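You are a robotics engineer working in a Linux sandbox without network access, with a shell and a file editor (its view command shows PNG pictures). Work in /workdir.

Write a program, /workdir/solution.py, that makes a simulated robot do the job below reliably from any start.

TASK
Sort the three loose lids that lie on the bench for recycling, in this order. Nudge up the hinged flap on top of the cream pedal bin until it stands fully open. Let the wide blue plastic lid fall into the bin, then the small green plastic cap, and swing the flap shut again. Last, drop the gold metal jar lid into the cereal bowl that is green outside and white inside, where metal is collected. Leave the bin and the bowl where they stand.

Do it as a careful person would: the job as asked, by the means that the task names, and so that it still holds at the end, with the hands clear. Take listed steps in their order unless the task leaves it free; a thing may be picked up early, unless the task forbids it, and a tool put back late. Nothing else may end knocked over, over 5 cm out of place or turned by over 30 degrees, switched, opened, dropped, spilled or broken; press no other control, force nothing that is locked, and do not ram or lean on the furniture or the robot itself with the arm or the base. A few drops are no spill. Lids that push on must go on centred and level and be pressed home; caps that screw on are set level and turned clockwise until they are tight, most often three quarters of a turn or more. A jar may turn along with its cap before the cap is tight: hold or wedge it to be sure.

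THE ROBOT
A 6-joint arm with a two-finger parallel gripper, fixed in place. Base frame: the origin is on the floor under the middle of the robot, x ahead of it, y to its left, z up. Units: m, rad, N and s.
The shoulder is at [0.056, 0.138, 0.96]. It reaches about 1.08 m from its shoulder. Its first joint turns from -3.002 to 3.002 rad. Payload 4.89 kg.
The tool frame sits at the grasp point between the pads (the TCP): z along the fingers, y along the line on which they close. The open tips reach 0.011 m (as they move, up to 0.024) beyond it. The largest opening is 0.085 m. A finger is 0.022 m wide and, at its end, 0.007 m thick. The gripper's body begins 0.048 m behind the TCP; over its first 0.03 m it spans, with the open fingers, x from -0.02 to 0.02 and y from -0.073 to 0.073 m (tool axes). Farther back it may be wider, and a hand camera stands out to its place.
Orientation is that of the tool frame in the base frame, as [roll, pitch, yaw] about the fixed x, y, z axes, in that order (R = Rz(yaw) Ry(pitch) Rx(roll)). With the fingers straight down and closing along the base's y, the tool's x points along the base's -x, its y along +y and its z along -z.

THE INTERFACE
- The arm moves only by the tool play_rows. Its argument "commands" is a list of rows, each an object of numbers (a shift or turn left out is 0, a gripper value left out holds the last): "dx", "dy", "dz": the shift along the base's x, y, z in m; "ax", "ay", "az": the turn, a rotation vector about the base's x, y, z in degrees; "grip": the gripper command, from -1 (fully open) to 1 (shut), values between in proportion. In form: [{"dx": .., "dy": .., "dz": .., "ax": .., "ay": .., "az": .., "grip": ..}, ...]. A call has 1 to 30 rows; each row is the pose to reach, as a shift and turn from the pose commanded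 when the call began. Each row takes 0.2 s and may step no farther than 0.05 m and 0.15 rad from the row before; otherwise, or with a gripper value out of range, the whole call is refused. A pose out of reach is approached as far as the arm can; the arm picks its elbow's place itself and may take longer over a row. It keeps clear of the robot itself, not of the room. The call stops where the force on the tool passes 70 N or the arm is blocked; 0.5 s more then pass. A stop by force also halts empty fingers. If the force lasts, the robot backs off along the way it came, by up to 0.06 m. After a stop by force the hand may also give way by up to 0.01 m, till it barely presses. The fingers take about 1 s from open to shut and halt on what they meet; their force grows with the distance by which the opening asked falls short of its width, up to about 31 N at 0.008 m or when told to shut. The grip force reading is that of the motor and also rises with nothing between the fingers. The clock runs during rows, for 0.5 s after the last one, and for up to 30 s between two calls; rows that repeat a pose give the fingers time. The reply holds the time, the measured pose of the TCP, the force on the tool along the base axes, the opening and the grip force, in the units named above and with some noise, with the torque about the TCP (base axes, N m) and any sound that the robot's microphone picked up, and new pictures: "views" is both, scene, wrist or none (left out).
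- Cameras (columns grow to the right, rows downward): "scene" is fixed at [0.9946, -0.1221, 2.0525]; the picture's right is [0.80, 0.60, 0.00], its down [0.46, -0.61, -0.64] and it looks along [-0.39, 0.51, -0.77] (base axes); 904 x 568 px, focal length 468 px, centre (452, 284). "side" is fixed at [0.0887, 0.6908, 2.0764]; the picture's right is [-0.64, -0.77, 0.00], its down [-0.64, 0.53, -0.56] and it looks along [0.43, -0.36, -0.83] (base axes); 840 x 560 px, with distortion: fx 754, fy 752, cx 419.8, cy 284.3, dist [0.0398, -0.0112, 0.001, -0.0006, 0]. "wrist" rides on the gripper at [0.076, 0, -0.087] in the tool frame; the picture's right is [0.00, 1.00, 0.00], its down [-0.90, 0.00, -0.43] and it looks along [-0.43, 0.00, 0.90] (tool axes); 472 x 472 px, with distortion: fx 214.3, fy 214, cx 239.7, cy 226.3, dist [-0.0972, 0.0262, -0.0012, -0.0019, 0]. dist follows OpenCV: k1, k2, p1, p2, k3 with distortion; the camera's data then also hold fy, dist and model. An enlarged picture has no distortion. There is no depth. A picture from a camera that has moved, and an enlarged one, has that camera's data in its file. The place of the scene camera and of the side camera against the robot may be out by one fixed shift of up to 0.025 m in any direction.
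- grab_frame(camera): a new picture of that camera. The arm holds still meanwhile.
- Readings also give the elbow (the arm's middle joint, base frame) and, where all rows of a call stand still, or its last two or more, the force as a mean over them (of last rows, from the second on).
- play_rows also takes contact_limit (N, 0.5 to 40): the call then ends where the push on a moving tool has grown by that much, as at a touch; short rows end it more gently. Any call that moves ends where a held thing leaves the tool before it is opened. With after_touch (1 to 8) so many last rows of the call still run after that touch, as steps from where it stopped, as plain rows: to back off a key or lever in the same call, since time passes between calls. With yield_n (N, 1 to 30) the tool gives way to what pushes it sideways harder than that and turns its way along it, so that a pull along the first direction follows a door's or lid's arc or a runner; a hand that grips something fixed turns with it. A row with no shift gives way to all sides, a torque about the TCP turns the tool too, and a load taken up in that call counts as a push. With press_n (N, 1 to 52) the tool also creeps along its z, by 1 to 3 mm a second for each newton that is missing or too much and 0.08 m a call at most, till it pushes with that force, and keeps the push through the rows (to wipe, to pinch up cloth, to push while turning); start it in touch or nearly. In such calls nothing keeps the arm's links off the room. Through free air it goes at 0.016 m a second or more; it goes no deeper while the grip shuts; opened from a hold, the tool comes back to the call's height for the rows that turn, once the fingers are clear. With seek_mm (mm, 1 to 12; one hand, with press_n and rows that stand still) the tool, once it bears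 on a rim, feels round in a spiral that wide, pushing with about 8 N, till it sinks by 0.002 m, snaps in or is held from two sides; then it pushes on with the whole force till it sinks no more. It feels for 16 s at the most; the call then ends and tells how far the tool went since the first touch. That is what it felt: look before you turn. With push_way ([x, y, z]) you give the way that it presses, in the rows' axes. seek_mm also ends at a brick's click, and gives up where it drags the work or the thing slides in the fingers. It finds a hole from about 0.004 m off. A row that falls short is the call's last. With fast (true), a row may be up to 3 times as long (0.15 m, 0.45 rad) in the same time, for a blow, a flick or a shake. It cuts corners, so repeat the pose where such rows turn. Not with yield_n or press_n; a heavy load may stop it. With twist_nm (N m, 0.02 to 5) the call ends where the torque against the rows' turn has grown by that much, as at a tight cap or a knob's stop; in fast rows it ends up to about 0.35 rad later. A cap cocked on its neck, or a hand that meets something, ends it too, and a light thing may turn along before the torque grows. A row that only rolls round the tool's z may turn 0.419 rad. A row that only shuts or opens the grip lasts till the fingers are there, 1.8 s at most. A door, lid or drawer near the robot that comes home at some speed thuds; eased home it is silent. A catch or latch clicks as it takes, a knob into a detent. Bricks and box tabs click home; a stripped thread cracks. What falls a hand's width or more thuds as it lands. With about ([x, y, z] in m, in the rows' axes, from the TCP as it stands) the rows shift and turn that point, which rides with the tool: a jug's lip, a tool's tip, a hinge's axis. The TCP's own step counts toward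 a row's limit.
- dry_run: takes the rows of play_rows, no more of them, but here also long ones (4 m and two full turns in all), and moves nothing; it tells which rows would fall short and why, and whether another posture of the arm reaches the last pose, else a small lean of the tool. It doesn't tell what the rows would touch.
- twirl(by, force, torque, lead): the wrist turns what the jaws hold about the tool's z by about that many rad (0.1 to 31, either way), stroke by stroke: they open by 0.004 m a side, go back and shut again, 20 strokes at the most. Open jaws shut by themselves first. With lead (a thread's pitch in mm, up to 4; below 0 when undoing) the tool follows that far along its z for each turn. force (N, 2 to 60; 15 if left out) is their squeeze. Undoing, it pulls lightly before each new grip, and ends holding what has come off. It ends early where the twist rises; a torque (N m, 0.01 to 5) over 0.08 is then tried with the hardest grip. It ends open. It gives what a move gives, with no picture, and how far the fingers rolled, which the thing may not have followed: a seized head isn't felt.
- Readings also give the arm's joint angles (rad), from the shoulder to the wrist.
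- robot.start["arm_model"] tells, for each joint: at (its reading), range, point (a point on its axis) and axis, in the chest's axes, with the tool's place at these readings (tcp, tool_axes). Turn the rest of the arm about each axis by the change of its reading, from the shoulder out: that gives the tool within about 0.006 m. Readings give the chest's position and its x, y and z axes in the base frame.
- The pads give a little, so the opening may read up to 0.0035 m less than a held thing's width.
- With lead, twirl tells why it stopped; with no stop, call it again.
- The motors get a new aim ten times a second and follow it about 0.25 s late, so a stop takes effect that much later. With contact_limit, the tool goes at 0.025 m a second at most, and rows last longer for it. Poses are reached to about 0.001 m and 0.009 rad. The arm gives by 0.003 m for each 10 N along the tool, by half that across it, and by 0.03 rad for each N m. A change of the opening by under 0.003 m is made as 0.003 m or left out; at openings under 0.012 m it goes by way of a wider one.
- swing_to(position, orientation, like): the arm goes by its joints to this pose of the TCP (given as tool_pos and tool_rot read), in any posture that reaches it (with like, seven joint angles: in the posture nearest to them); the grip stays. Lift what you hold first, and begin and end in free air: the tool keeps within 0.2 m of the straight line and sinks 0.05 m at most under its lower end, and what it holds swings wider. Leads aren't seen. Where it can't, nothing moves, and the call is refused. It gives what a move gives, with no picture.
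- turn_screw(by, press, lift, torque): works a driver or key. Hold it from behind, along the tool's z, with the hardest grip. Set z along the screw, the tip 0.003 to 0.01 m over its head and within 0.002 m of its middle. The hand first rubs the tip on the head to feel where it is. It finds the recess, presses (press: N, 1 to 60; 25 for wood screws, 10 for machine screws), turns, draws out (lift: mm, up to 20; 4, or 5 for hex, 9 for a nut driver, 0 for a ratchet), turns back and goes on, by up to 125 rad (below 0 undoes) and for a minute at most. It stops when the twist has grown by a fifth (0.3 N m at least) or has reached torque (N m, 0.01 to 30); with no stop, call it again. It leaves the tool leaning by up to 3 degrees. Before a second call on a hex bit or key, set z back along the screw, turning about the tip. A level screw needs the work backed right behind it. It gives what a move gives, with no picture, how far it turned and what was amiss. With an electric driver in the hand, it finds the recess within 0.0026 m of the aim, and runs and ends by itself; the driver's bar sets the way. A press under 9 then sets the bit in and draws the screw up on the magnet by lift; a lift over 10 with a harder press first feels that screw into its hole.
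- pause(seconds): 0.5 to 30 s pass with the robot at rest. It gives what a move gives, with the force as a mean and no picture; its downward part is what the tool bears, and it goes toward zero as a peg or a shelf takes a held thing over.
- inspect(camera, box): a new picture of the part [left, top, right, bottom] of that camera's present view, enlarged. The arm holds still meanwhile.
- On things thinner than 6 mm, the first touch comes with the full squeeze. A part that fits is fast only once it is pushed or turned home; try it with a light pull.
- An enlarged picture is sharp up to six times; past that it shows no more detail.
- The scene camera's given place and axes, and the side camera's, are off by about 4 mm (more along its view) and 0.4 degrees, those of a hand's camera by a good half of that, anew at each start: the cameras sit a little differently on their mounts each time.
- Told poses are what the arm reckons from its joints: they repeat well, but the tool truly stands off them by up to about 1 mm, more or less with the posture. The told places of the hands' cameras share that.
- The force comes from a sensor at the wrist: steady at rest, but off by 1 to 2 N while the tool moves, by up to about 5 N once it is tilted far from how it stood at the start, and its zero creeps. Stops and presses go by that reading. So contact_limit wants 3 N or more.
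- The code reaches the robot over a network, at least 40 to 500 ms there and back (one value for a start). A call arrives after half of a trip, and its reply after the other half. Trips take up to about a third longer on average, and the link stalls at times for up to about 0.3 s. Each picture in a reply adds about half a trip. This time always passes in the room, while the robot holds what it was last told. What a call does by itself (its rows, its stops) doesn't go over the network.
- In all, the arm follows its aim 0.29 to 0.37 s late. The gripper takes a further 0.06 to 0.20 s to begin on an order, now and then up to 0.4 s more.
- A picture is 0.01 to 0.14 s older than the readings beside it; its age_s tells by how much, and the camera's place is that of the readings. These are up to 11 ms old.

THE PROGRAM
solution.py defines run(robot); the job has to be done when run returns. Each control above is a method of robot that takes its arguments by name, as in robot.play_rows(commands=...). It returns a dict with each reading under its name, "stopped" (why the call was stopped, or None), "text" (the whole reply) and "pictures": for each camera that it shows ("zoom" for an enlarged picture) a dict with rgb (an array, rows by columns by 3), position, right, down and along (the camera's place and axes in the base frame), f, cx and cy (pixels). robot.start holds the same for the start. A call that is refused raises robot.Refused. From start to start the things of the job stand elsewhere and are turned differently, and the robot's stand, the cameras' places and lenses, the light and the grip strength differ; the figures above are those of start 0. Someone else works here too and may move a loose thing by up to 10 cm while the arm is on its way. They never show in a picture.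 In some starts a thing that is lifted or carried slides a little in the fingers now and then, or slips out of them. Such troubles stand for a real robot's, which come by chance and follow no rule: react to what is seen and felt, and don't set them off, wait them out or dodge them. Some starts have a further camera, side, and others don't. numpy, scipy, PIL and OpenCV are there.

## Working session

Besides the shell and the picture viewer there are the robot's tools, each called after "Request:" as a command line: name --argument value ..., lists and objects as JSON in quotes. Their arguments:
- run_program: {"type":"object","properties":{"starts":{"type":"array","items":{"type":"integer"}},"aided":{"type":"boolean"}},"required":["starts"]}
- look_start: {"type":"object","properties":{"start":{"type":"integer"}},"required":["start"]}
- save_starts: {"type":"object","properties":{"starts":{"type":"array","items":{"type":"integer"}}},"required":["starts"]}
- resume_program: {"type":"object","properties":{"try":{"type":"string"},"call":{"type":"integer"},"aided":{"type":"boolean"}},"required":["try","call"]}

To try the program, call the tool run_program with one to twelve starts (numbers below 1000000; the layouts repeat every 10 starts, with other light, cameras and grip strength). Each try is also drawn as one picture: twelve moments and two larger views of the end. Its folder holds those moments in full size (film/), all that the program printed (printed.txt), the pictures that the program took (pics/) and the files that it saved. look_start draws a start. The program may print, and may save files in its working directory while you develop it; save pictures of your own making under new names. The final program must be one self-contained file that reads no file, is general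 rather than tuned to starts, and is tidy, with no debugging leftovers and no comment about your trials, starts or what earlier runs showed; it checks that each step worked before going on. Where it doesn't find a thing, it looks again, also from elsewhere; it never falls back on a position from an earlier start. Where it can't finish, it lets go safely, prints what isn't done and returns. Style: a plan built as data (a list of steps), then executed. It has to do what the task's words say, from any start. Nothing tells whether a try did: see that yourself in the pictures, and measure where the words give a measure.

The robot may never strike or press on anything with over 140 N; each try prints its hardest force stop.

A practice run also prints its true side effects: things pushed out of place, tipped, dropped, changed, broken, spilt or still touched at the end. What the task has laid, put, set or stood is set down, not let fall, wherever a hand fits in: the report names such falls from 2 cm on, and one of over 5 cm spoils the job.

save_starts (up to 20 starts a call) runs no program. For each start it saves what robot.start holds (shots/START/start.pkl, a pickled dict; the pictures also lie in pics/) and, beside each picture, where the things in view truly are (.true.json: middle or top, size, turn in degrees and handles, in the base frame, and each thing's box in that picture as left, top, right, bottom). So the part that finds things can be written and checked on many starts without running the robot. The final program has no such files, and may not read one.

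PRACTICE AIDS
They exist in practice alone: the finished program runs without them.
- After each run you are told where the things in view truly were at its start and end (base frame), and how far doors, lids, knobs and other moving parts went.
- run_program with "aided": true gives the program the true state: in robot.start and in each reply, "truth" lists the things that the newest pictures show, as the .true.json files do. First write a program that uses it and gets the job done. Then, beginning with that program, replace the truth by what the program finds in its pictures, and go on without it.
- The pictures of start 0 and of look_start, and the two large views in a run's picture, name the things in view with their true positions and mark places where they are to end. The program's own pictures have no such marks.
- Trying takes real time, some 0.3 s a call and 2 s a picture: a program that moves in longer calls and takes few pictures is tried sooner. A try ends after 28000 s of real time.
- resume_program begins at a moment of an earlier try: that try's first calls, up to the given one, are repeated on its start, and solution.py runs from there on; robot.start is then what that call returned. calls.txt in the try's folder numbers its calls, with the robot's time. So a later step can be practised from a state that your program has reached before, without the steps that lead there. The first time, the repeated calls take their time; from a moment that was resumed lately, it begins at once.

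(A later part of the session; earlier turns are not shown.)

```bash
cd /workdir && sed -n 1,420p solution.py
```

```text
"""Sorts three lids: two into the pedal bin, whose flap is opened and shut by its tab, and one into the bowl.

Things are found by fitting their known shapes to the pictures: roughly with the fixed cameras, then closely with
the hand camera just before each use. PLAN, at the end, lists the steps; each one checks its result.
"""

import itertools
import math
from collections import defaultdict, namedtuple
from contextlib import contextmanager
from functools import cached_property

import cv2
import numpy as np
from scipy.ndimage import median_filter
from scipy.spatial.transform import Rotation, Slerp

UP = np.array([0.0, 0.0, 1.0])
FULL_OPENING, FINGER_HALF_WIDTH = 0.085, 0.011
HAND_CAMERA = np.array([0.076, 0.0, -0.087])
BENCH_HEIGHTS = np.arange(0.72, 1.01, 0.06)

# Shapes of the things, in m and degrees; heights count from the bench top.
BIN_RADIUS, BIN_HEIGHT, BIN_FLOOR, FOOT_HEIGHT, BAND_HEIGHT = 0.123, 0.3465, 0.035, 0.025, 0.0095
DOME_RING, DOME_ROUNDING = 0.09, 0.0325
HINGE_BACK, HINGE_HEIGHT, FLAP_OPEN = 0.126, 0.349, 94.0
Plate = namedtuple("Plate", "reach half_width height")
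TAB, PEDAL = Plate(0.144, 0.039, 0.354), Plate(0.173, 0.046, 0.03)
BOWL_RADIUS, BOWL_HEIGHT, BOWL_FLOOR = 0.074, 0.068, 0.008
BOWL_WALL = ((0.073, 0.066), (0.069, 0.052), (0.063, 0.038), (0.054, 0.025), (0.042, 0.013))  # (radius, height)
Lid = namedtuple("Lid", "name colour diameter height sure_score")
BLUE_LID = Lid("blue lid", "blue", 0.066, 0.026, 0.42)
GREEN_CAP = Lid("green cap", "green", 0.037, 0.018, 0.42)
GOLD_LID = Lid("gold lid", "gold", 0.061, 0.014, 0.33)


class Trouble(Exception):
    """A step did not go as planned; it may be tried again."""


class Missing(Trouble):
    """A thing was looked for everywhere and not seen."""


# ---------------------------------------------------------------- geometry

def unit(v):
    v = np.asarray(v, float)
    return v / np.linalg.norm(v, axis=-1, keepdims=True)


def dot(a, b):
    return np.sum(a * b, axis=-1)


def level(angle):
    """Level unit vectors that point along the given bearings."""
    angle = np.asarray(angle, float)
    return np.stack([np.cos(angle), np.sin(angle), np.zeros_like(angle)], -1)


def bearing(v):
    return math.atan2(v[1], v[0])


def flat_distance(a, b):
    return float(np.hypot(a[0] - b[0], a[1] - b[1]))


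def turn(axis, degrees):
    return Rotation.from_rotvec(np.multiply.outer(degrees, unit(axis)), degrees=True).as_matrix()


def tool_frame(z, x):
    """Tool axes as columns, with the fingers along z and the hand camera toward x."""
    z = unit(z)
    x = unit(x - z * dot(x, z)[..., None])
    return np.stack([x, np.cross(z, x), z], -1)


def leaning(outward, lean, roll=0.0):
    """Fingers down, leant outward and rolled from having the camera on the robot's side."""
    z = -UP * math.cos(math.radians(lean)) + outward * math.sin(math.radians(lean))
    return turn(z, roll) @ tool_frame(z, -outward - UP)


def to_cylinder(points, centre, axis, radius, half_length):
    """Signed distance of points from a solid cylinder."""
    offset = points - centre
    along = offset @ axis
    radial = np.sqrt(np.maximum(dot(offset, offset) - along ** 2, 0)) - radius
    axial = np.abs(along) - half_length
    outside = np.hypot(np.maximum(radial, 0), np.maximum(axial, 0))
    return outside + np.minimum(np.maximum(radial, axial), 0)


def tip_reach(opening):
    """How far the finger tips stand beyond the TCP; they swing forward as they shut."""
    return math.sqrt(0.057 ** 2 - (opening / 2 - 0.005) ** 2) - 0.0322


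class Arm:
    """Closed-form kinematics for the posture that the arm starts in, and its bulk as balls."""

    # Joint ranges that stay off the robot's own body and away from singular postures.
    LOW = np.array([-1.6, -0.72, 0.30, 0.0, 0.25, -3.0])
    HIGH = np.array([1.5, 1.60, 2.65, 4.6, 2.62, 3.0])
    # Turned to the left, the elbow cannot lean far back, for the robot's mast: (first joints, least second joints).
    MAST = ((0.3, 0.5, 0.65, 0.9, 1.5), (-0.72, -0.42, -0.30, -0.24, -0.19))
    FINGER_BALLS, HAND_BALLS = 8, 16

    def __init__(self, start):
        model, chest = start["arm_model"], np.array(start["chest position"])
        point, axis = np.array(model["point"]) + chest, np.array(model["axis"])
        tcp = np.array(model["tcp"]) + chest

        def in_plane(v):
            return np.linalg.norm(v - axis[1] * (v @ axis[1]))

        self.base = point[0]
        self.hand = (tcp - point[5]) @ axis[6]
        wrist = tcp - axis[6] * self.hand
        self.upper, self.fore = in_plane(point[3] - point[1]), in_plane(point[4] - point[3])
        self.neck, self.offset = in_plane(wrist - point[4]), (wrist - self.base) @ axis[1]

    def outward(self, point):
        """The level direction in which the arm stretches to reach the point."""
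        span = max(flat_distance(point, self.base), 2 * self.offset)
        return level(bearing(point - self.base) - math.asin(self.offset / span))

    def joints(self, pos, rot):
        """Joint angles for TCP poses; one out of reach gets a straight elbow."""
        z, x = rot[..., 2], rot[..., 0]
        wrist = pos - z * self.hand - self.base
        span = np.maximum(np.hypot(wrist[..., 0], wrist[..., 1]), self.offset)
        pan = np.arctan2(wrist[..., 1], wrist[..., 0]) - np.arcsin(self.offset / span)
        out, left = level(pan), level(pan + np.pi / 2)
        neck = unit(np.cross(left, z) + 1e-9)
        end = wrist + neck * self.neck
        far, high = dot(end, out), end[..., 2]
        cosine = (far ** 2 + high ** 2 - self.upper ** 2 - self.fore ** 2) / (2 * self.upper * self.fore)
        elbow = np.arccos(np.clip(cosine, -1, 1))
        lift = np.arctan2(far, high) - np.arctan2(self.fore * np.sin(elbow), self.upper + self.fore * np.cos(elbow))
        pitch = lift + elbow + np.arctan2(-neck[..., 2], -dot(neck, out))
        yaw = np.arccos(np.clip(dot(z, left), -1, 1))
        roll = np.arctan2(dot(np.cross(neck, x), z), dot(neck, x))
        return np.stack([pan, lift, elbow, pitch, yaw, roll], -1)

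    def chain(self, q):
        """The arm's sideways axis, elbow, forearm end and wrist, and the TCP's place and axes."""
        out, left = level(q[..., 0]), level(q[..., 0] + np.pi / 2)
        lift, elbow, pitch, yaw, roll = (q[..., i, None] for i in range(1, 6))
        bend = self.base + self.upper * (out * np.sin(lift) + UP * np.cos(lift))
        end = bend + self.fore * (out * np.sin(lift + elbow) + UP * np.cos(lift + elbow))
        neck = -out * np.cos(pitch - lift - elbow) - UP * np.sin(pitch - lift - elbow)
        wrist = end + left * self.offset - neck * self.neck
        z = left * np.cos(yaw) + np.cross(neck, left) * np.sin(yaw)
        x = neck * np.cos(roll) + np.cross(z, neck) * np.sin(roll)
        return left, bend, end, wrist, wrist + z * self.hand, np.stack([x, np.cross(z, x), z], -1)

    def pose(self, q):
        return self.chain(q)[-2:]

    def excess(self, q, spare=0.0):
        """By how much the joints leave their usable ranges, narrowed by spare."""
        at_mast = np.maximum(np.interp(q[..., 0], *self.MAST) + spare - q[..., 1], 0)
        return at_mast + np.sum(np.maximum(self.LOW + spare - q, 0) + np.maximum(q + spare - self.HIGH, 0), -1)

    def balls(self, q, opening):
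        """Centres and radii of balls that cover the fingers, the hand and the links, in that order."""
        left, bend, end, wrist, pos, rot = self.chain(q)
        tip, half = tip_reach(opening), opening / 2
        finger = [(half + 0.003, tip - 0.009, 0.011), (half + 0.005, tip - 0.028, 0.013),
                  (half + 0.014, tip - 0.050, 0.019), (0.030 + half / 2, -0.072, 0.024)]
        hand = np.array([(0, side * y, z, r) for y, z, r in finger for side in (-1, 1)] + [
            (0, 0, -0.085, 0.036), (0, 0, -0.120, 0.044), (0, 0, -0.160, 0.044), (0, 0, -0.200, 0.046),
            (0, 0, -0.260, 0.054), (0.083, 0, -0.101, 0.025), (0.056, 0, -0.116, 0.014), (-0.050, 0, -0.115, 0.030)])
        side = left * self.offset
        links = [(wrist, 0.05), ((wrist + end + side) / 2, 0.046), (end + side, 0.056), (end + side / 2, 0.046),
                 (end - side / 6, 0.056), (bend + side * 1.1, 0.078), (bend + side * 0.3, 0.07),
                 (bend * 0.75 + self.base * 0.25 + side, 0.06)]
        links += [(bend + (end - bend) * t, 0.055) for t in (0.15, 0.32, 0.49, 0.66, 0.83)]
        centres = np.concatenate([pos[..., None, :] + hand[:, :3] @ np.swapaxes(rot, -1, -2),
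                                  np.stack([centre for centre, _ in links], -2)], -2)
        return centres, np.concatenate([hand[:, 3], [radius for _, radius in links]])


# ---------------------------------------------------------------- the room and ways through it

class Bin(namedtuple("Bin", "x y z yaw")):
    """The pedal bin: the middle of its foot, and the bearing of its tab."""

    @property
    def foot(self):
        return np.array(self[:3])

    @property
    def front(self):
        return level(self.yaw)

    @property
    def axis(self):
        return np.cross(self.front, UP)

    def on_flap(self, front, side, height, angle=0.0):
        """Where a point of the shut flap gets to when the flap is opened by angle."""
        hinge = self.foot - self.front * HINGE_BACK + UP * HINGE_HEIGHT
        shut = np.multiply.outer(front, self.front) + np.multiply.outer(side, self.axis) + np.multiply.outer(height, UP)
        return hinge + (self.foot + shut - hinge) @ turn(self.axis, angle).T


class Room:
    """What is known about where things stand, and how far the arm is from them."""

    CLUTTER_HEIGHT = 0.11

    def __init__(self):
        self.bench = BENCH_HEIGHTS[0]  # until the bin is found
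        self.bin = None
        self.flap = 0.0
        self.bowl = None

    def in_bowl(self, point):
        return self.bowl is not None and flat_distance(point, self.bowl) < 0.045

    def ground(self, point):
        return self.bench + BOWL_FLOOR * self.in_bowl(point)

    def to_bin(self, points, flap=None):
        b, angle = self.bin, self.flap if flap is None else flap
        normal = turn(b.axis, angle) @ UP
        return np.minimum.reduce([
            to_cylinder(points, b.foot + UP * BIN_HEIGHT / 2, UP, BIN_RADIUS, BIN_HEIGHT / 2),
            to_cylinder(points, b.on_flap(0, 0, 0.354, angle), normal, BIN_RADIUS, 0.009),
            to_cylinder(points, b.on_flap(0, 0, 0.370, angle), normal, 0.105, 0.012),
            to_cylinder(points, b.on_flap(0.13, 0, TAB.height, angle), b.axis, 0.014, TAB.half_width),
            to_cylinder(points, b.foot + b.front * 0.13 + UP * 0.025, UP, 0.06, 0.025)])

    def to_bowl(self, points):
        offset = points - self.bowl
        radial = np.hypot(offset[..., 0], offset[..., 1])
        return np.minimum.reduce([np.hypot(radial - r, offset[..., 2] - h) for r, h in BOWL_WALL]) - 0.003

    def gaps(self, centres, radii, floor, flap=None):
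        """Each ball's distance from the bin, the bowl and a level that lies floor above the bench."""
        distance = centres[..., 2] - self.bench - floor
        if self.bin is not None:
            distance = np.minimum(distance, self.to_bin(centres, flap))
        if self.bowl is not None:
            distance = np.minimum(distance, self.to_bowl(centres))
        return distance - radii


class Planner:
    """Finds joint paths that keep the arm clear of the room."""

    WANTED_GAP, LEAST_GAP = 0.04, 0.02
    EFFORT = np.array([1.0, 1.0, 0.7, 0.4, 0.4, 0.15])

    def __init__(self, arm, room):
        self.arm, self.room = arm, room
        self.random = np.random.default_rng(0)

    def gap(self, q, opening, floor=Room.CLUTTER_HEIGHT, load=0.0):
        """The arm's least distance from the room; load is the radius of what it holds."""
        centres, radii = self.arm.balls(q, opening)
        gap = self.room.gaps(centres, radii, floor).min(-1)
        if load:
            held = centres[..., :2, :].mean(-2)
            gap = np.minimum(gap, self.room.gaps(held, load, floor - load))
        return gap

    def usable(self, pose, opening, least=0.025, floor=Room.CLUTTER_HEIGHT, load=0.0):
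        q = self.arm.joints(*pose)
        return self.arm.excess(q) == 0 and self.gap(q, opening, floor, load) >= least

    def first_usable(self, poses, opening, load=0.0):
        return next((pose for pose in poses if self.usable(pose, opening, load=load)), None)

    @staticmethod
    def curve(points, count):
        """Samples of the Bezier curves with the given control points."""
        order = points.shape[-2] - 1
        t = np.linspace(0, 1, count)[:, None]
        weights = np.hstack([math.comb(order, i) * t ** i * (1 - t) ** (order - i) for i in range(order + 1)])
        return weights @ points

    def bend(self, ends, lift, freedom, to_joints, cost):
        """Joints along a curve between the ends, whose inner control points are lifted, then moved to cost least."""
        best = np.linspace(*ends, 5)
        best[1:4] += lift
        for spread in np.geomspace(0.5, 0.03, 16):
            tries = np.repeat(best[None], 60, 0)
            tries[1:, 1:4] += self.random.normal(0, spread, (59, 3, 6)) * freedom
            ranked = tries[np.argsort(cost(to_joints(self.curve(tries, 32))))]
            finalists = np.array([ranked[0], ranked[:3].mean(0), ranked[:8].mean(0)])
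            best = finalists[np.argmin(cost(to_joints(self.curve(finalists, 32))))]
        return to_joints(self.curve(best, 160))

    def route(self, start, goal, opening, load=0.0):
        """A smooth joint path between two poses.

        A load is lifted before it is carried across, and kept over the line between them and as level as it starts.
        """
        arm = self.arm
        ends = np.array([arm.joints(*start), arm.joints(*goal)])
        end_gap = self.gap(ends, opening, load=load).min() - 0.002
        line = (goal[0] - start[0])[:2]

        def cost(q):
            gap = self.gap(q, opening, load=load)
            tight, too_tight = np.maximum(self.WANTED_GAP - gap, 0), np.maximum(self.LEAST_GAP + 0.006 - gap, 0)
            toll = 900 * tight ** 2 + 300 * too_tight + 60 * arm.excess(q)
            if load:
                pos, rot = arm.pose(q)
                over = (pos - start[0])[..., :2]
                risen = np.clip((pos[..., 2] - goal[0][2]) / 0.05 + 1, 0, 1)
                aside = over - np.clip(over @ line / max(line @ line, 1e-6), 0, risen)[..., None] * line
                toll += 100 * dot(aside, aside) + 3 * (1 - rot[..., 2, :] @ start[1][2])
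            steps = np.linalg.norm(np.diff(q, axis=-2) * self.EFFORT, axis=-1)
            return np.sqrt(31 * dot(steps, steps)) + 15 * dot(steps, toll[..., 1:] + toll[..., :-1])

        def from_space(points):
            turns = Rotation.from_rotvec(points[..., 3:].reshape(-1, 3)).as_matrix()
            return arm.joints(points[..., :3], turns.reshape(points.shape[:-1] + (3, 3)) @ start[1])

        def ways():
            if load:
                twist = Rotation.from_matrix(goal[1] @ start[1].T).as_rotvec()
                poses, freedom = np.block([[start[0], np.zeros(3)], [goal[0], twist]]), [0.2, 0.2, 0.4, 0, 0, 1]
                for lift in (0.35, 0.0):
                    yield self.bend(poses, [0, 0, lift, 0, 0, 0], freedom, from_space, cost), self.LEAST_GAP
            else:
                yield np.linspace(*ends, 160), self.WANTED_GAP
            to_upright = (np.array([0, -0.2, 1.2, 2.6, 0, 0]) - ends.mean(0)) * [0, 1, 1, 1, 0, 0]
            for share in (0.0, 0.6, 1.0):
                yield self.bend(ends, share * to_upright, 1.0, np.asarray, cost), self.LEAST_GAP

        for q, least in ways():
            if (self.gap(q, opening, load=load).min() >= min(least, end_gap) and np.abs(np.diff(q, axis=0)).max() < 0.2
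                    and arm.excess(q).max() <= arm.excess(ends).max() + 0.01):
                return q
        raise Trouble("no clear way for the arm")


# ---------------------------------------------------------------- moving the robot

class Hand:
    """The robot's controls, in terms of poses in the base frame."""

    def __init__(self, robot, planner):
        self.robot, self.planner, self.arm = robot, planner, planner.arm
        self.load = 0.0  # the radius of what is held
        self.last_held_at = None
        self.asked_opening = FULL_OPENING
        self.note(robot.start)

    def note(self, reply):
        self.reply = reply
        self.pos = np.array(reply["tool_pos"], float)
        self.rot = Rotation.from_euler("xyz", reply["tool_rot"]).as_matrix()
        self.opening = float(np.clip(reply["width"], 0, FULL_OPENING))
        if self.load:
            self.last_held_at = self.pos
            if self.opening < self.asked_opening + 0.004 or "left the tool" in (reply["stopped"] or ""):
                self.load = 0.0

    @property
    def joints(self):
        return self.arm.joints(self.pos, self.rot)

    def row(self, pos, rot):
        values = [*(pos - self.pos), *Rotation.from_matrix(rot @ self.rot.T).as_rotvec(degrees=True)]
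        return dict(zip(("dx", "dy", "dz", "ax", "ay", "az"), map(float, values)))

    def follow(self, poses, step=0.035, **guard):
        """Goes through the poses at up to step a row. Tells whether the last one was reached without a stop."""
        places = np.array([self.pos] + [pos for pos, _ in poses])
        turns = Rotation.from_matrix([self.rot] + [rot for _, rot in poses])
        lengths = np.maximum(np.linalg.norm(np.diff(places, axis=0), axis=1) / step,
                             (turns[1:] * turns[:-1].inv()).magnitude() / min(0.13, 5 * step))
        marks = np.concatenate([[0], np.cumsum(lengths + 1e-6)])
        times = np.linspace(0, marks[-1], math.ceil(marks[-1]) + 1)[1:]
        rots = Slerp(marks, turns)(times).as_matrix()
        stops = np.column_stack([np.interp(times, marks, places[:, i]) for i in range(3)])
        for part in np.array_split(np.arange(len(times)), math.ceil(len(times) / 23)):
            self.note(self.robot.play_rows(commands=[self.row(stops[i], rots[i]) for i in part], **guard))
            if self.reply["stopped"] or np.linalg.norm(self.pos - stops[part[-1]]) > 0.012:
                return False
        return True

    def move(self, poses, step=0.035, **guard):
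        load = self.load
        arrived = self.follow(poses, step, **guard)
        if load and not self.load:
            raise Trouble("it slipped out of the fingers")
        if not arrived:
            raise Trouble("the arm stopped short: %s" % (self.reply["stopped"] or "out of reach"))

    def travel(self, pose):
        """Goes to the pose by a planned way."""
        path = self.planner.route((self.pos, self.rot), pose, self.opening, self.load)
        self.move(list(zip(*self.arm.pose(path[1:]))), 0.03 if self.load else 0.035)

    def attitudes(self, place):
        """Ways to hold the load at the place: turned along with the arm or otherwise, and at first not tipped."""
        outward = self.arm.outward(place)
        swing = math.degrees(bearing(outward) - bearing(self.arm.outward(self.pos)))
        for tip, yaw in itertools.product((0, 8, 16, 30, -15, 45, -30), (0, 20, -20, 45, -45, 90, -90, 135, -135, 180)):
            yield turn(np.cross(outward, UP), tip) @ turn(UP, swing + yaw) @ self.rot

    @contextmanager
    def venture(self, back, height=0.0):
        """Whatever happens within, the hand then draws back along its fingers and rises to at least the height."""
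        try:
            yield
        finally:
            clear, rot = self.pos - self.rot[:, 2] * back, self.rot
            above = clear + UP * max(height - clear[2], 0)
            if not self.follow([(clear, rot), (above, rot)], 0.015):
```

```bash
cd /workdir && sed -n 420,860p solution.py
```

```text
            if not self.follow([(clear, rot), (above, rot)], 0.015):
                self.follow([(above, rot)], 0.015, contact_limit=10)

    def set_opening(self, opening):
        self.load, self.asked_opening = 0.0, float(np.clip(opening, 0, FULL_OPENING))
        self.note(self.robot.play_rows(commands=[{"grip": 1 - 2 * self.asked_opening / FULL_OPENING}]))

    def rest(self, seconds=0.6):
        """Holds still, and returns the mean force on the tool meanwhile."""
        self.note(self.robot.pause(seconds=seconds))
        return np.array(self.reply.get("mean force", self.reply["force"]), float)

    def heard(self, sound):
        return any(line.startswith("heard") and sound in line for line in self.reply["text"].splitlines())


# ---------------------------------------------------------------- pictures

class View:
    """A picture and its camera. Colours are scaled so that pale things read about 1 in any light."""

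    def __init__(self, picture, bench):
        self.bench = bench
        self.eye = np.array(picture["position"], float)
        self.axes = np.array([picture["right"], picture["down"], picture["along"]], float)
        self.focal = np.array([picture["f"], picture.get("fy", picture["f"])], float)
        self.middle = np.array([picture["cx"], picture["cy"]], float) - 0.5
        self.dist = np.array(picture.get("dist", np.zeros(5)), float)
        rgb = np.asarray(picture["rgb"], np.float32) + 8
        self.colours = rgb / float(np.percentile(rgb[..., 1], 75))
        self.size = np.array(rgb.shape[1::-1])
        self.blurred = {}

    def project(self, points):
        local = (points - self.eye) @ self.axes.T
        depth = np.maximum(local[..., 2], 1e-4)
        x, y = local[..., 0] / depth, local[..., 1] / depth
        k1, k2, p1, p2, k3 = self.dist
        r2 = np.minimum(x * x + y * y, 3.0)
        scale = 1 + r2 * (k1 + r2 * (k2 + r2 * k3)) + 2 * (p1 * y + p2 * x)
        return np.stack([x * scale + p2 * r2, y * scale + p1 * r2], -1) * self.focal + self.middle

    def on_level(self, pixel, z):
        """Where the pixel's line of sight meets the level z; far off if it doesn't point down."""
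        plane = np.reshape((pixel - self.middle) / self.focal, (1, 1, 2))
        ray = np.append(cv2.undistortPoints(plane, np.eye(3), self.dist), 1) @ self.axes
        return self.eye + ray * (z - self.eye[2]) / min(ray[2], -0.01)

    def shows(self, pixels):
        return np.all((pixels >= 0) & (pixels <= self.size - 1), -1)

    def smooth(self, blur):
        if blur not in self.blurred:
            self.blurred[blur] = cv2.GaussianBlur(self.colours, (0, 0), blur)
        return self.blurred[blur]

    def sample(self, image, pixels):
        """The image's values at an array of pixels."""
        flat = np.clip(pixels, -1, self.size).reshape(-1, 2).astype(np.float32)
        rows = np.pad(flat, ((0, -len(flat) % 256), (0, 0))).reshape(-1, 256, 2)
        values = cv2.remap(image, rows, None, cv2.INTER_LINEAR, borderMode=cv2.BORDER_REPLICATE)
        return values.reshape(rows.size // 2, -1)[:len(flat)].reshape(pixels.shape[:-1] + image.shape[2:])

    def at(self, points, image=None):
        return self.sample(self.smooth(0.7) if image is None else image, self.project(points))

    def beside(self, curve, reach, sides=(1, -1), image=None):
        """The values reach pixels to the left (1) and right (-1) of a curve; the same on all sides out of view."""
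        pixels = self.project(curve)
        left = unit(np.gradient(pixels, axis=-2) + 1e-9)[..., ::-1] * [reach, -reach]
        image, seen = self.smooth(0.7 * reach) if image is None else image, self.shows(pixels)[..., None]
        return [self.sample(image, (pixels + side * left) * seen) for side in sides]

    def edge(self, curve, reach):
        """How clearly the colour changes across a curve, from 0 to 1."""
        left, right = self.beside(curve, reach)
        return evidence(np.linalg.norm(left - right, axis=-1), 0.25)

    @cached_property
    def tints(self):
        """Maps of what is blue, green, gold or bare, each pixel held against the pale ground around it."""
        cell = 0.025 * self.focal[0] / max(self.eye[2] - self.bench, 0.2)
        coarse = cv2.resize(np.log(self.colours), None, fx=1 / cell, fy=1 / cell, interpolation=cv2.INTER_AREA)
        dark = coarse[..., 1] < -0.6
        coarse[dark] = np.median(coarse[~dark], axis=0)
        ground = cv2.resize(median_filter(coarse, size=(9, 9, 1), mode="mirror"), tuple(self.size))
        red, green, blue = np.moveaxis(np.log(self.smooth(0.7)) - ground, -1, 0)
        yellowish = green - blue
        greenish = green - red + 0.25 * yellowish
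        maps = {"blue": (blue - red > 0.4) & (yellowish < -0.15) & (blue - red + 2 * greenish > 0.6),
                "green": (greenish > 0.22) & (green - red > 0.12) & (yellowish > -0.05),
                "gold": (yellowish > 0.38) & (abs(greenish) < 0.2) & (green > -1.2),
                "bare": (abs(yellowish) < 0.38) & (abs(greenish) < 0.12) & (green > -0.6),
                "greenness": np.maximum(np.minimum.reduce([greenish, yellowish + 0.3, green - red + 0.1]), 0)}
        pale = ground[..., 1] - ground[..., 2] < 0.9
        return {name: (values * pale).astype(np.float32) for name, values in maps.items()}


class Sighting(namedtuple("Sighting", "place score axis", defaults=[UP])):
    """A round thing as seen: the foot of the bin or the bowl, or the middle of a lid."""

    @property
    def on_edge(self):
        return self.axis[2] == 0

    def agrees(self, other):
        return flat_distance(self.place, other.place) < 0.015 and abs(self.axis @ other.axis) > 0.93


def evidence(contrast, half):
    """The mean of contrasts along the last axis, each counted from 0 to 1, so that no strong one rules."""
    contrast = np.maximum(contrast, 0)
    return np.mean(contrast / (contrast + half), -1)


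def climb(score, guess, spread):
    """The best try near the guess and its score, from batches of random tries that close in on it."""
    random, best = np.random.default_rng(0), np.array(guess, float)
    middle, scatter = best, np.diag(np.square(spread))
    for _ in range(9):
        tries = np.vstack([best, random.multivariate_normal(middle, scatter, 120)])
        scores = score(tries)
        leaders = tries[np.argsort(-scores)[:14]]
        best, middle = leaders[0], leaders.mean(0)
        scatter = 0.25 * scatter + 0.9 * np.cov(leaders.T)
    return best, float(scores.max())


def places_in_reach(step, levels):
    x, y, z = np.meshgrid(np.arange(-0.2, 1.2, step), np.arange(-1.1, 1.2, step), levels)
    return np.stack([x, y, z], -1)[abs(np.hypot(x, y) - 0.78) < 0.42]


def best_place(score, places, spread):
    """Scores all places roughly, closes in on the best few that lie apart and returns the winner."""
    scores = np.concatenate([score(part, 3.0) for part in np.array_split(places, 1 + len(places) // 4000)])
    fits = []
    while len(fits) < 5 and scores.max() >= 0:
        place = places[np.argmax(scores)]
        scores[np.linalg.norm(places - place, axis=-1) < 0.06] = -1
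        rough, _ = climb(lambda tries: score(tries, 3.0), place, spread)
        fits.append(climb(lambda tries: score(tries, 1.2), rough, np.divide(spread, 4)))
    return Sighting(*max(fits, key=lambda fit: fit[1]))


def ring(centres, radius, height, bearings):
    return centres[..., None, :] + level(bearings) * radius + UP * height


def facing(view, centres):
    """The camera's bearing and level distance from each centre."""
    offset = view.eye - centres
    return np.arctan2(offset[..., 1:2], offset[..., :1]), np.hypot(offset[..., :1], offset[..., 1:2])


# ---------------------------------------------------------------- seeing the bin

def bin_score(view, feet, reach, shut):
    """How well a cream drum with a dark band and foot, and a dome or a dark mouth on top, matches at each place."""
    toward, distance = facing(view, feet)
    half = np.arccos(BIN_RADIUS / np.maximum(distance, BIN_RADIUS + 0.005))
    near, far = toward + half * np.linspace(-0.85, 0.85, 15), toward + np.linspace(1.5, 2 * np.pi - 1.5, 15)
    band, = view.beside(ring(feet, BIN_RADIUS, BIN_HEIGHT - BAND_HEIGHT / 2, near), reach, [0])
    cream, = view.beside(ring(feet, BIN_RADIUS, BIN_HEIGHT - BAND_HEIGHT, near), reach, [-1])
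    wall, foot = view.beside(ring(feet, BIN_RADIUS - 0.001, FOOT_HEIGHT, near), reach)
    heights = UP * np.linspace(0.04, 0.31, 6)[:, None]
    sides = sum(view.edge(ring(feet, BIN_RADIUS - 0.001, 0, toward + way * half) + heights, reach) for way in (1, -1))
    skin = is_cream(view.at(ring(feet, BIN_RADIUS, 0.26, near[..., 1::3])))
    if shut:
        cream = np.minimum(cream, *view.beside(ring(feet, BIN_RADIUS, BIN_HEIGHT, near), reach, [1]))
        core = ring(feet, DOME_RING, HINGE_HEIGHT - 0.001, far)
        outline = core + DOME_ROUNDING * unit(np.cross(level(far + np.pi / 2), view.eye - core))
        top = is_cream(view.at(ring(feet, 0.075, BIN_HEIGHT + DOME_ROUNDING, toward + np.arange(6))))
    else:
        outline, top = ring(feet, BIN_RADIUS, BIN_HEIGHT, far), mouth_darkness(view, feet)
    lines = (0.35 * evidence((cream - band)[..., 1], 0.2) + 0.15 * evidence((wall - foot)[..., 1], 0.2)
             + 0.125 * sides + 0.25 * view.edge(outline, reach))
    return lines * (0.4 * skin + 0.6 * top)


def is_cream(colours):
    """The share of colours that are cream, in whatever light."""
    red, green, blue = np.moveaxis(np.log(colours), -1, 0)
    return np.mean((green > -0.7) & (abs(red - green - 0.15) < 0.22) & (abs(blue - green + 0.7) < 0.8), -1)


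def mouth_darkness(view, feet):
    return np.mean(view.at(ring(feet, 0.07, BIN_HEIGHT, np.arange(12) * np.pi / 6))[..., 0] < 0.45, -1)


def spot_bin(view):
    """The likeliest sightings of the bin, taken as shut and as open."""
    places = places_in_reach(0.014, BENCH_HEIGHTS)
    return [best_place(lambda feet, reach: bin_score(view, feet, reach, shut), places, [0.02] * 3)
            for shut in (True, False)]


def plate_score(view, plate, place, margin):
    """How well a dark plate that juts out of the bin stands out; place(front, side, height) gives its points."""
    rim = np.array([(plate.reach, side * plate.half_width, 1, 0) for side in np.linspace(-0.8, 0.8, 7)]
                   + [(plate.reach - back, way * plate.half_width, 0, way)
                      for back in (0.008, 0.016, 0.024) for way in (1, -1)])
    edge, outward, height = rim[:, :2], rim[:, 2:] * margin, np.full(len(rim), plate.height)
    inner = view.at(place(*(edge - outward).T, height))
    outer = [view.at(place(*(edge + outward).T, height + lift)) for lift in (-0.0045, 0, 0.0045)]
    return evidence(np.concatenate([np.log(colours / inner)[..., 0] for colours in outer], -1), 0.5)


def spot_front(view, foot, shut):
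    """The bin at this place, turned so that its pedal and tab match best."""
    def score(bin_):
        tab = plate_score(view, TAB, bin_.on_flap, 0.003) if shut else 0
        return tab + plate_score(view, PEDAL, bin_.on_flap, 0.005)

    return max((Bin(*foot, yaw) for yaw in np.radians(np.arange(360))), key=score)


def spot_shut_tab(view, bin_):
    """The rise of the bin at which its shut tab, seen from the side, matches best, and its score."""
    def score(rise):
        return plate_score(view, TAB, lambda *at: bin_.on_flap(*at) + UP * rise, 0.002)

    rise = max(np.arange(-0.012, 0.0121, 0.0005), key=score)
    return rise, score(rise)


def spot_open_tab(view, bin_):
    """The angle at which the raised flap's tab, with the cream rim that leads up to it, matches best, and its score."""
    rim = level(np.radians(np.arange(22, 60, 8)) * np.sign((view.eye - bin_.foot) @ bin_.axis)) * BIN_RADIUS

    def score(angle):
        cream = is_cream(view.at(bin_.on_flap(*(rim + UP * TAB.height).T, angle)))
        return plate_score(view, TAB, lambda *at: bin_.on_flap(*at, angle), 0.002) * (0.3 + 0.7 * cream)

    angle = max(np.arange(70, 100, 0.15), key=score)
    return angle, score(angle)


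# ---------------------------------------------------------------- seeing the bowl and the lids

def bowl_score(view, feet, reach):
    """How well a round rim, green on its outside and pale within, matches at each place."""
    toward, _ = facing(view, feet)
    near, greenness = toward + np.linspace(-1.3, 1.3, 13), view.tints["greenness"]
    inner, outer = view.beside(ring(feet, BOWL_RADIUS - 0.001, BOWL_HEIGHT, near), reach, image=greenness)
    wall = view.at(ring(feet, BOWL_RADIUS - 0.001, BOWL_HEIGHT - 0.012, near[..., 2:-2]), greenness)
    rim = view.edge(ring(feet, BOWL_RADIUS, BOWL_HEIGHT, toward + np.linspace(0, 2 * np.pi, 25)), reach)
    hollow = ring(feet, 0.05, BOWL_HEIGHT, toward + np.arange(6))
    pale = np.mean((view.at(hollow)[..., 0] > 0.4) & (view.at(hollow, greenness) < 0.12), -1)
    return (0.35 * evidence(outer - inner, 0.1) + 0.25 * evidence(wall, 0.1) + 0.4 * rim) * pale


def spot_bowl(view):
    places = places_in_reach(0.008, view.bench)
    return [best_place(lambda feet, reach: bowl_score(view, feet, reach), places, [0.01, 0.01, 0])]


def lid_outline(view, lid, centres, axes):
    """The lid's silhouette: half of each rim, and the two sides between them."""
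    sight = view.eye - centres
    axes = axes * np.where(dot(axes, sight) < 0, -1, 1)[..., None]
    across = unit(np.cross(axes, sight) + 1e-9)
    angles = np.radians([0, 0, *range(15, 180, 15), 180, 180, *range(195, 360, 15)])[:, None]
    ends = np.array([-0.5, 0.5] + [1] * 11 + [0.5, -0.5] + [-1] * 11)[:, None] * lid.height / 2
    rim = np.cos(angles) * across[..., None, :] + np.sin(angles) * np.cross(axes, across)[..., None, :]
    return centres[..., None, :] + rim * lid.diameter / 2 + ends * axes[..., None, :]


def lid_score(view, lid, centres, axes, reach):
    """How well a clear outline, with the lid's colour within and bare ground around, matches each pose."""
    outline = lid_outline(view, lid, centres, axes)
    middle, pixels = view.project(centres[..., None, :]), view.project(outline)

    def share(tint, *scales):
        return np.mean([view.sample(view.tints[tint], middle + (pixels - middle) * s).mean(-1) for s in scales], 0)

    filled = np.sqrt(share(lid.colour, 0.5, 0.85)) * (1 - share(lid.colour, 1.3))
    return view.edge(outline, reach) * filled * (0.5 + 0.5 * share("bare", 1.3, 1.5))


def fit_lid(view, lid, pixel, ground, on_edge):
    z = ground + (lid.diameter if on_edge else lid.height) / 2

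    def pose(tries):
        return tries * [1, 1, 0] + UP * z, level(tries[..., 2]) if on_edge else UP

    guess = view.on_level(pixel, z)
    reach = max(1.2, 0.002 * view.focal[0] / np.linalg.norm(guess - view.eye))
    best, score = climb(lambda tries: lid_score(view, lid, *pose(tries), reach),
                        guess * [1, 1, 0], [0.1 * lid.diameter, 0.1 * lid.diameter, 1.0])
    centre, axis = pose(best)
    return Sighting(centre, score - 0.04 * on_edge, axis)


def spot_lid(view, lid, room):
    """A sighting for each patch of the lid's colour and about its size."""
    mask = cv2.morphologyEx(view.tints[lid.colour].astype(np.uint8), cv2.MORPH_CLOSE, np.ones((3, 3), np.uint8))
    sightings = []
    for patch in cv2.findContours(mask, cv2.RETR_EXTERNAL, cv2.CHAIN_APPROX_SIMPLE)[0]:
        pixel = (patch.min((0, 1)) + patch.max((0, 1))) / 2
        place = view.on_level(pixel, room.bench + lid.height / 2)
        expected = cv2.contourArea(view.project(lid_outline(view, lid, place, UP)).astype(np.float32))
        fits_in_size = 0.15 * expected < cv2.contourArea(cv2.convexHull(patch)) < 1.5 * expected
        if fits_in_size and 0.35 < math.hypot(*place[:2]) < 1.25:
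            fits = [fit_lid(view, lid, pixel, room.ground(place), on_edge) for on_edge in (False, True)]
            sightings.append(max(fits, key=lambda fit: fit.score))
    return sightings


def lies_in_bin(view, lid, bin_):
    """Whether a patch of the bin's dim floor stands out in the lid's colour; an upturned lid may not."""
    bearings = np.radians(np.arange(0, 360, 5))
    floor = np.vstack([ring(bin_.foot, radius, BIN_FLOOR, bearings) for radius in np.arange(0, 0.085, 0.006)])
    colours = np.log(view.at(floor, view.smooth(3.0)))
    tint = {"blue": [-0.4, 0, 0.4], "green": [-0.6, 1, -0.4]}[lid.colour]
    return np.max((colours - np.median(colours, 0)) @ tint) > 0.1


# ---------------------------------------------------------------- the fingers at the flap's tab

class Fork(namedtuple("Fork", "bin raising side slant_shut slant_open dip_shut dip_open roll_open")):
    """The half-open fingers lying loosely above and below the flap's tab, with the hand camera outermost.

    They come in along the hinge from one side and turn with the flap. To spare the wrist they may be slanted
    toward the hinge, dipped against the flap's plane and rolled less than the flap, by degrees that change
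    evenly from shut to open. These may be arrays, which stand for several forks at once. However it is rolled,
    the finger that pushes, the lower one when raising, stays on the tab and just off the flap's rim.
    """

    OPENING = 0.038
    BACK = 0.065  # drawn back this far, the fingers are clear of the flap

    def pose(self, angle, back=0.0):
        b, share = self.bin, np.clip(angle / FLAP_OPEN, 0, 1)
        slant = self.slant_shut + share * (self.slant_open - self.slant_shut)
        dip = self.dip_shut + share * (self.dip_open - self.dip_shut)
        roll = share * self.roll_open
        square = tool_frame(np.multiply.outer(self.side, b.axis), b.front)
        rot = turn(b.axis, angle + roll) @ turn(b.front, self.side * dip) @ turn(UP, -self.side * slant) @ square
        sideways, askew = np.cos(np.radians(slant)), np.abs(np.sin(np.radians(roll)))
        off_the_wall = 0.0095 + FINGER_HALF_WIDTH * sideways - 0.0004 * np.minimum(slant, 0)
        front = BIN_RADIUS + off_the_wall - 0.003 * share + (0.016 if self.raising else -0.02) * askew
        tips = b.on_flap(front, -0.012 * self.side * sideways, TAB.height - 0.006 * askew, angle)
        return tips - rot[..., 2] * (tip_reach(self.OPENING) + back), rot

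    def arc(self, start, end):
        return [self.pose(angle) for angle in np.linspace(start, end, 2 + int(abs(end - start) / 2))]


def choose_fork(arm, room, raising):
    """The fork that the arm can keep up most easily over the flap's whole swing."""
    options = np.array(list(itertools.product(
        (1, -1), (-10, 0, 15, 30, 50, 70), (-10, 0, 15, 30, 45), (-15, 0, 15), (-15, 0, 15), (0, -12, -24))), float)
    forks = Fork(room.bin, raising, *options.T)
    stages = [(0, Fork.BACK), *((angle, 0) for angle in np.linspace(-2, FLAP_OPEN + 7, 9)), (FLAP_OPEN, Fork.BACK)]
    q = np.stack([arm.joints(*forks.pose(*stage)) for stage in stages], 1)
    smooth = np.abs(np.diff(q, axis=1)).max((1, 2)) < 0.7
    reachable = smooth & (arm.excess(q, spare=0.04).max(1) == 0)
    skew = np.abs(options) @ [0, 0.02, 0.01, 0.04, 0.03, 0.015] + (options[:, 1] < 0)
    cost = skew + np.abs(q[..., 4] - np.pi / 2).max(1)
    for i in sorted(np.flatnonzero(reachable), key=lambda i: cost[i]):
        centres, radii = arm.balls(q[i], Fork.OPENING)
        gaps = [room.gaps(balls, radii, Room.CLUTTER_HEIGHT, np.clip(angle, 0, FLAP_OPEN))
                for balls, (angle, _) in zip(centres, stages)]
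        if np.min(np.array(gaps)[:, Arm.FINGER_BALLS:]) > 0.006:
            return Fork(room.bin, raising, *options[i])
    raise Trouble("the arm cannot follow the flap's tab")


# ---------------------------------------------------------------- the fingers at a lid

class Grasp(namedtuple("Grasp", "place width closing tilt play straight_down")):
    """Fingers that close on a lid's middle along a level line, about which they may be tilted.

    They open by play more than the lid's width, and come in straight down or along their own length.
    """

    BACK = 0.06  # the length of that last stretch
    RISE = 0.16  # and of the descent before it

    @property
    def opening(self):
        return min(self.width + self.play, FULL_OPENING)

    @property
    def rot(self):
        line = level(self.closing)
        return turn(line, self.tilt) @ tool_frame(-UP, np.cross(UP, line))

    @property
    def way_in(self):
        return -UP if self.straight_down else self.rot[:, 2]

    def pose(self, back=0.0, rise=0.0):
        rot = self.rot
        pads = self.place + UP * (FINGER_HALF_WIDTH * abs(rot[2, 0]) + rise) - self.way_in * back
        return pads - rot[:, 2] * (tip_reach(self.width) - 0.008), rot


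class Clutter:
    """What stands round a lid: all space that no view shows to have bare ground, or the lid, behind it."""

    WANTED_GAP = 0.012

    def __init__(self, lid, sighting, views):
        self.bench, self.distance_maps = views[0].bench, []
        for view in views:
            outline = sighting.place + 1.15 * (lid_outline(view, lid, sighting.place, sighting.axis) - sighting.place)
            corners = cv2.convexHull(view.project(outline).round().astype(np.int32))
            clear = cv2.medianBlur(cv2.fillConvexPoly(view.tints["bare"].astype(np.uint8), corners, 1), 5)
            self.distance_maps.append((view, cv2.distanceTransform(clear, cv2.DIST_L2, 5) / view.focal[0]))

    def distance(self, points):
        return np.max([view.at(points, image) * ((points - view.eye) @ view.axes[2])
                       for view, image in self.distance_maps], 0)

    def met_by(self, centres, radii):
        """How much of it the balls may meet. A single view tells no heights: its things are taken to be low."""
        count, distance = len(self.distance_maps), self.distance(centres)
        if count == 1:
            distance = np.maximum(distance, self.distance(centres * [1, 1, 0] + UP * self.bench))
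        nearness = np.maximum(1 - distance / (radii + self.WANTED_GAP), 0)
        lowness = np.exp(-np.maximum(centres[..., 2] - radii - self.bench, 0) / (0.04 * count))
        return 0.3 * count ** 2 * dot(nearness, lowness)


def choose_grasp(planner, lid, sighting, clutter, lean, failed):
    """A grasp that keeps off the bin, the bowl and the clutter round the lid.

    It should lean outward by about lean, give the hand camera a steep view and be unlike those that failed.
    """
    arm, room = planner.arm, planner.room
    wanted = leaning(arm.outward(sighting.place), lean)[:, 2]
    failed = [old.rot for old in failed if flat_distance(old.place, sighting.place) < 0.02]
    stages = [(0, 0), (Grasp.BACK / 2, 0), (Grasp.BACK, 0), (Grasp.BACK, Grasp.RISE / 2), (Grasp.BACK, Grasp.RISE)]

    def dislike(grasp):
        rot = grasp.rot
        flatness = 1 + unit(rot @ (UP * 0.04 - HAND_CAMERA))[2]
        likeness = sum(np.exp(-np.linalg.norm(rot - old) / 0.8) for old in failed)
        return (1.5 * (np.linalg.norm(rot[:, 2] - wanted) + max(flatness - 0.35, 0) + likeness)
```

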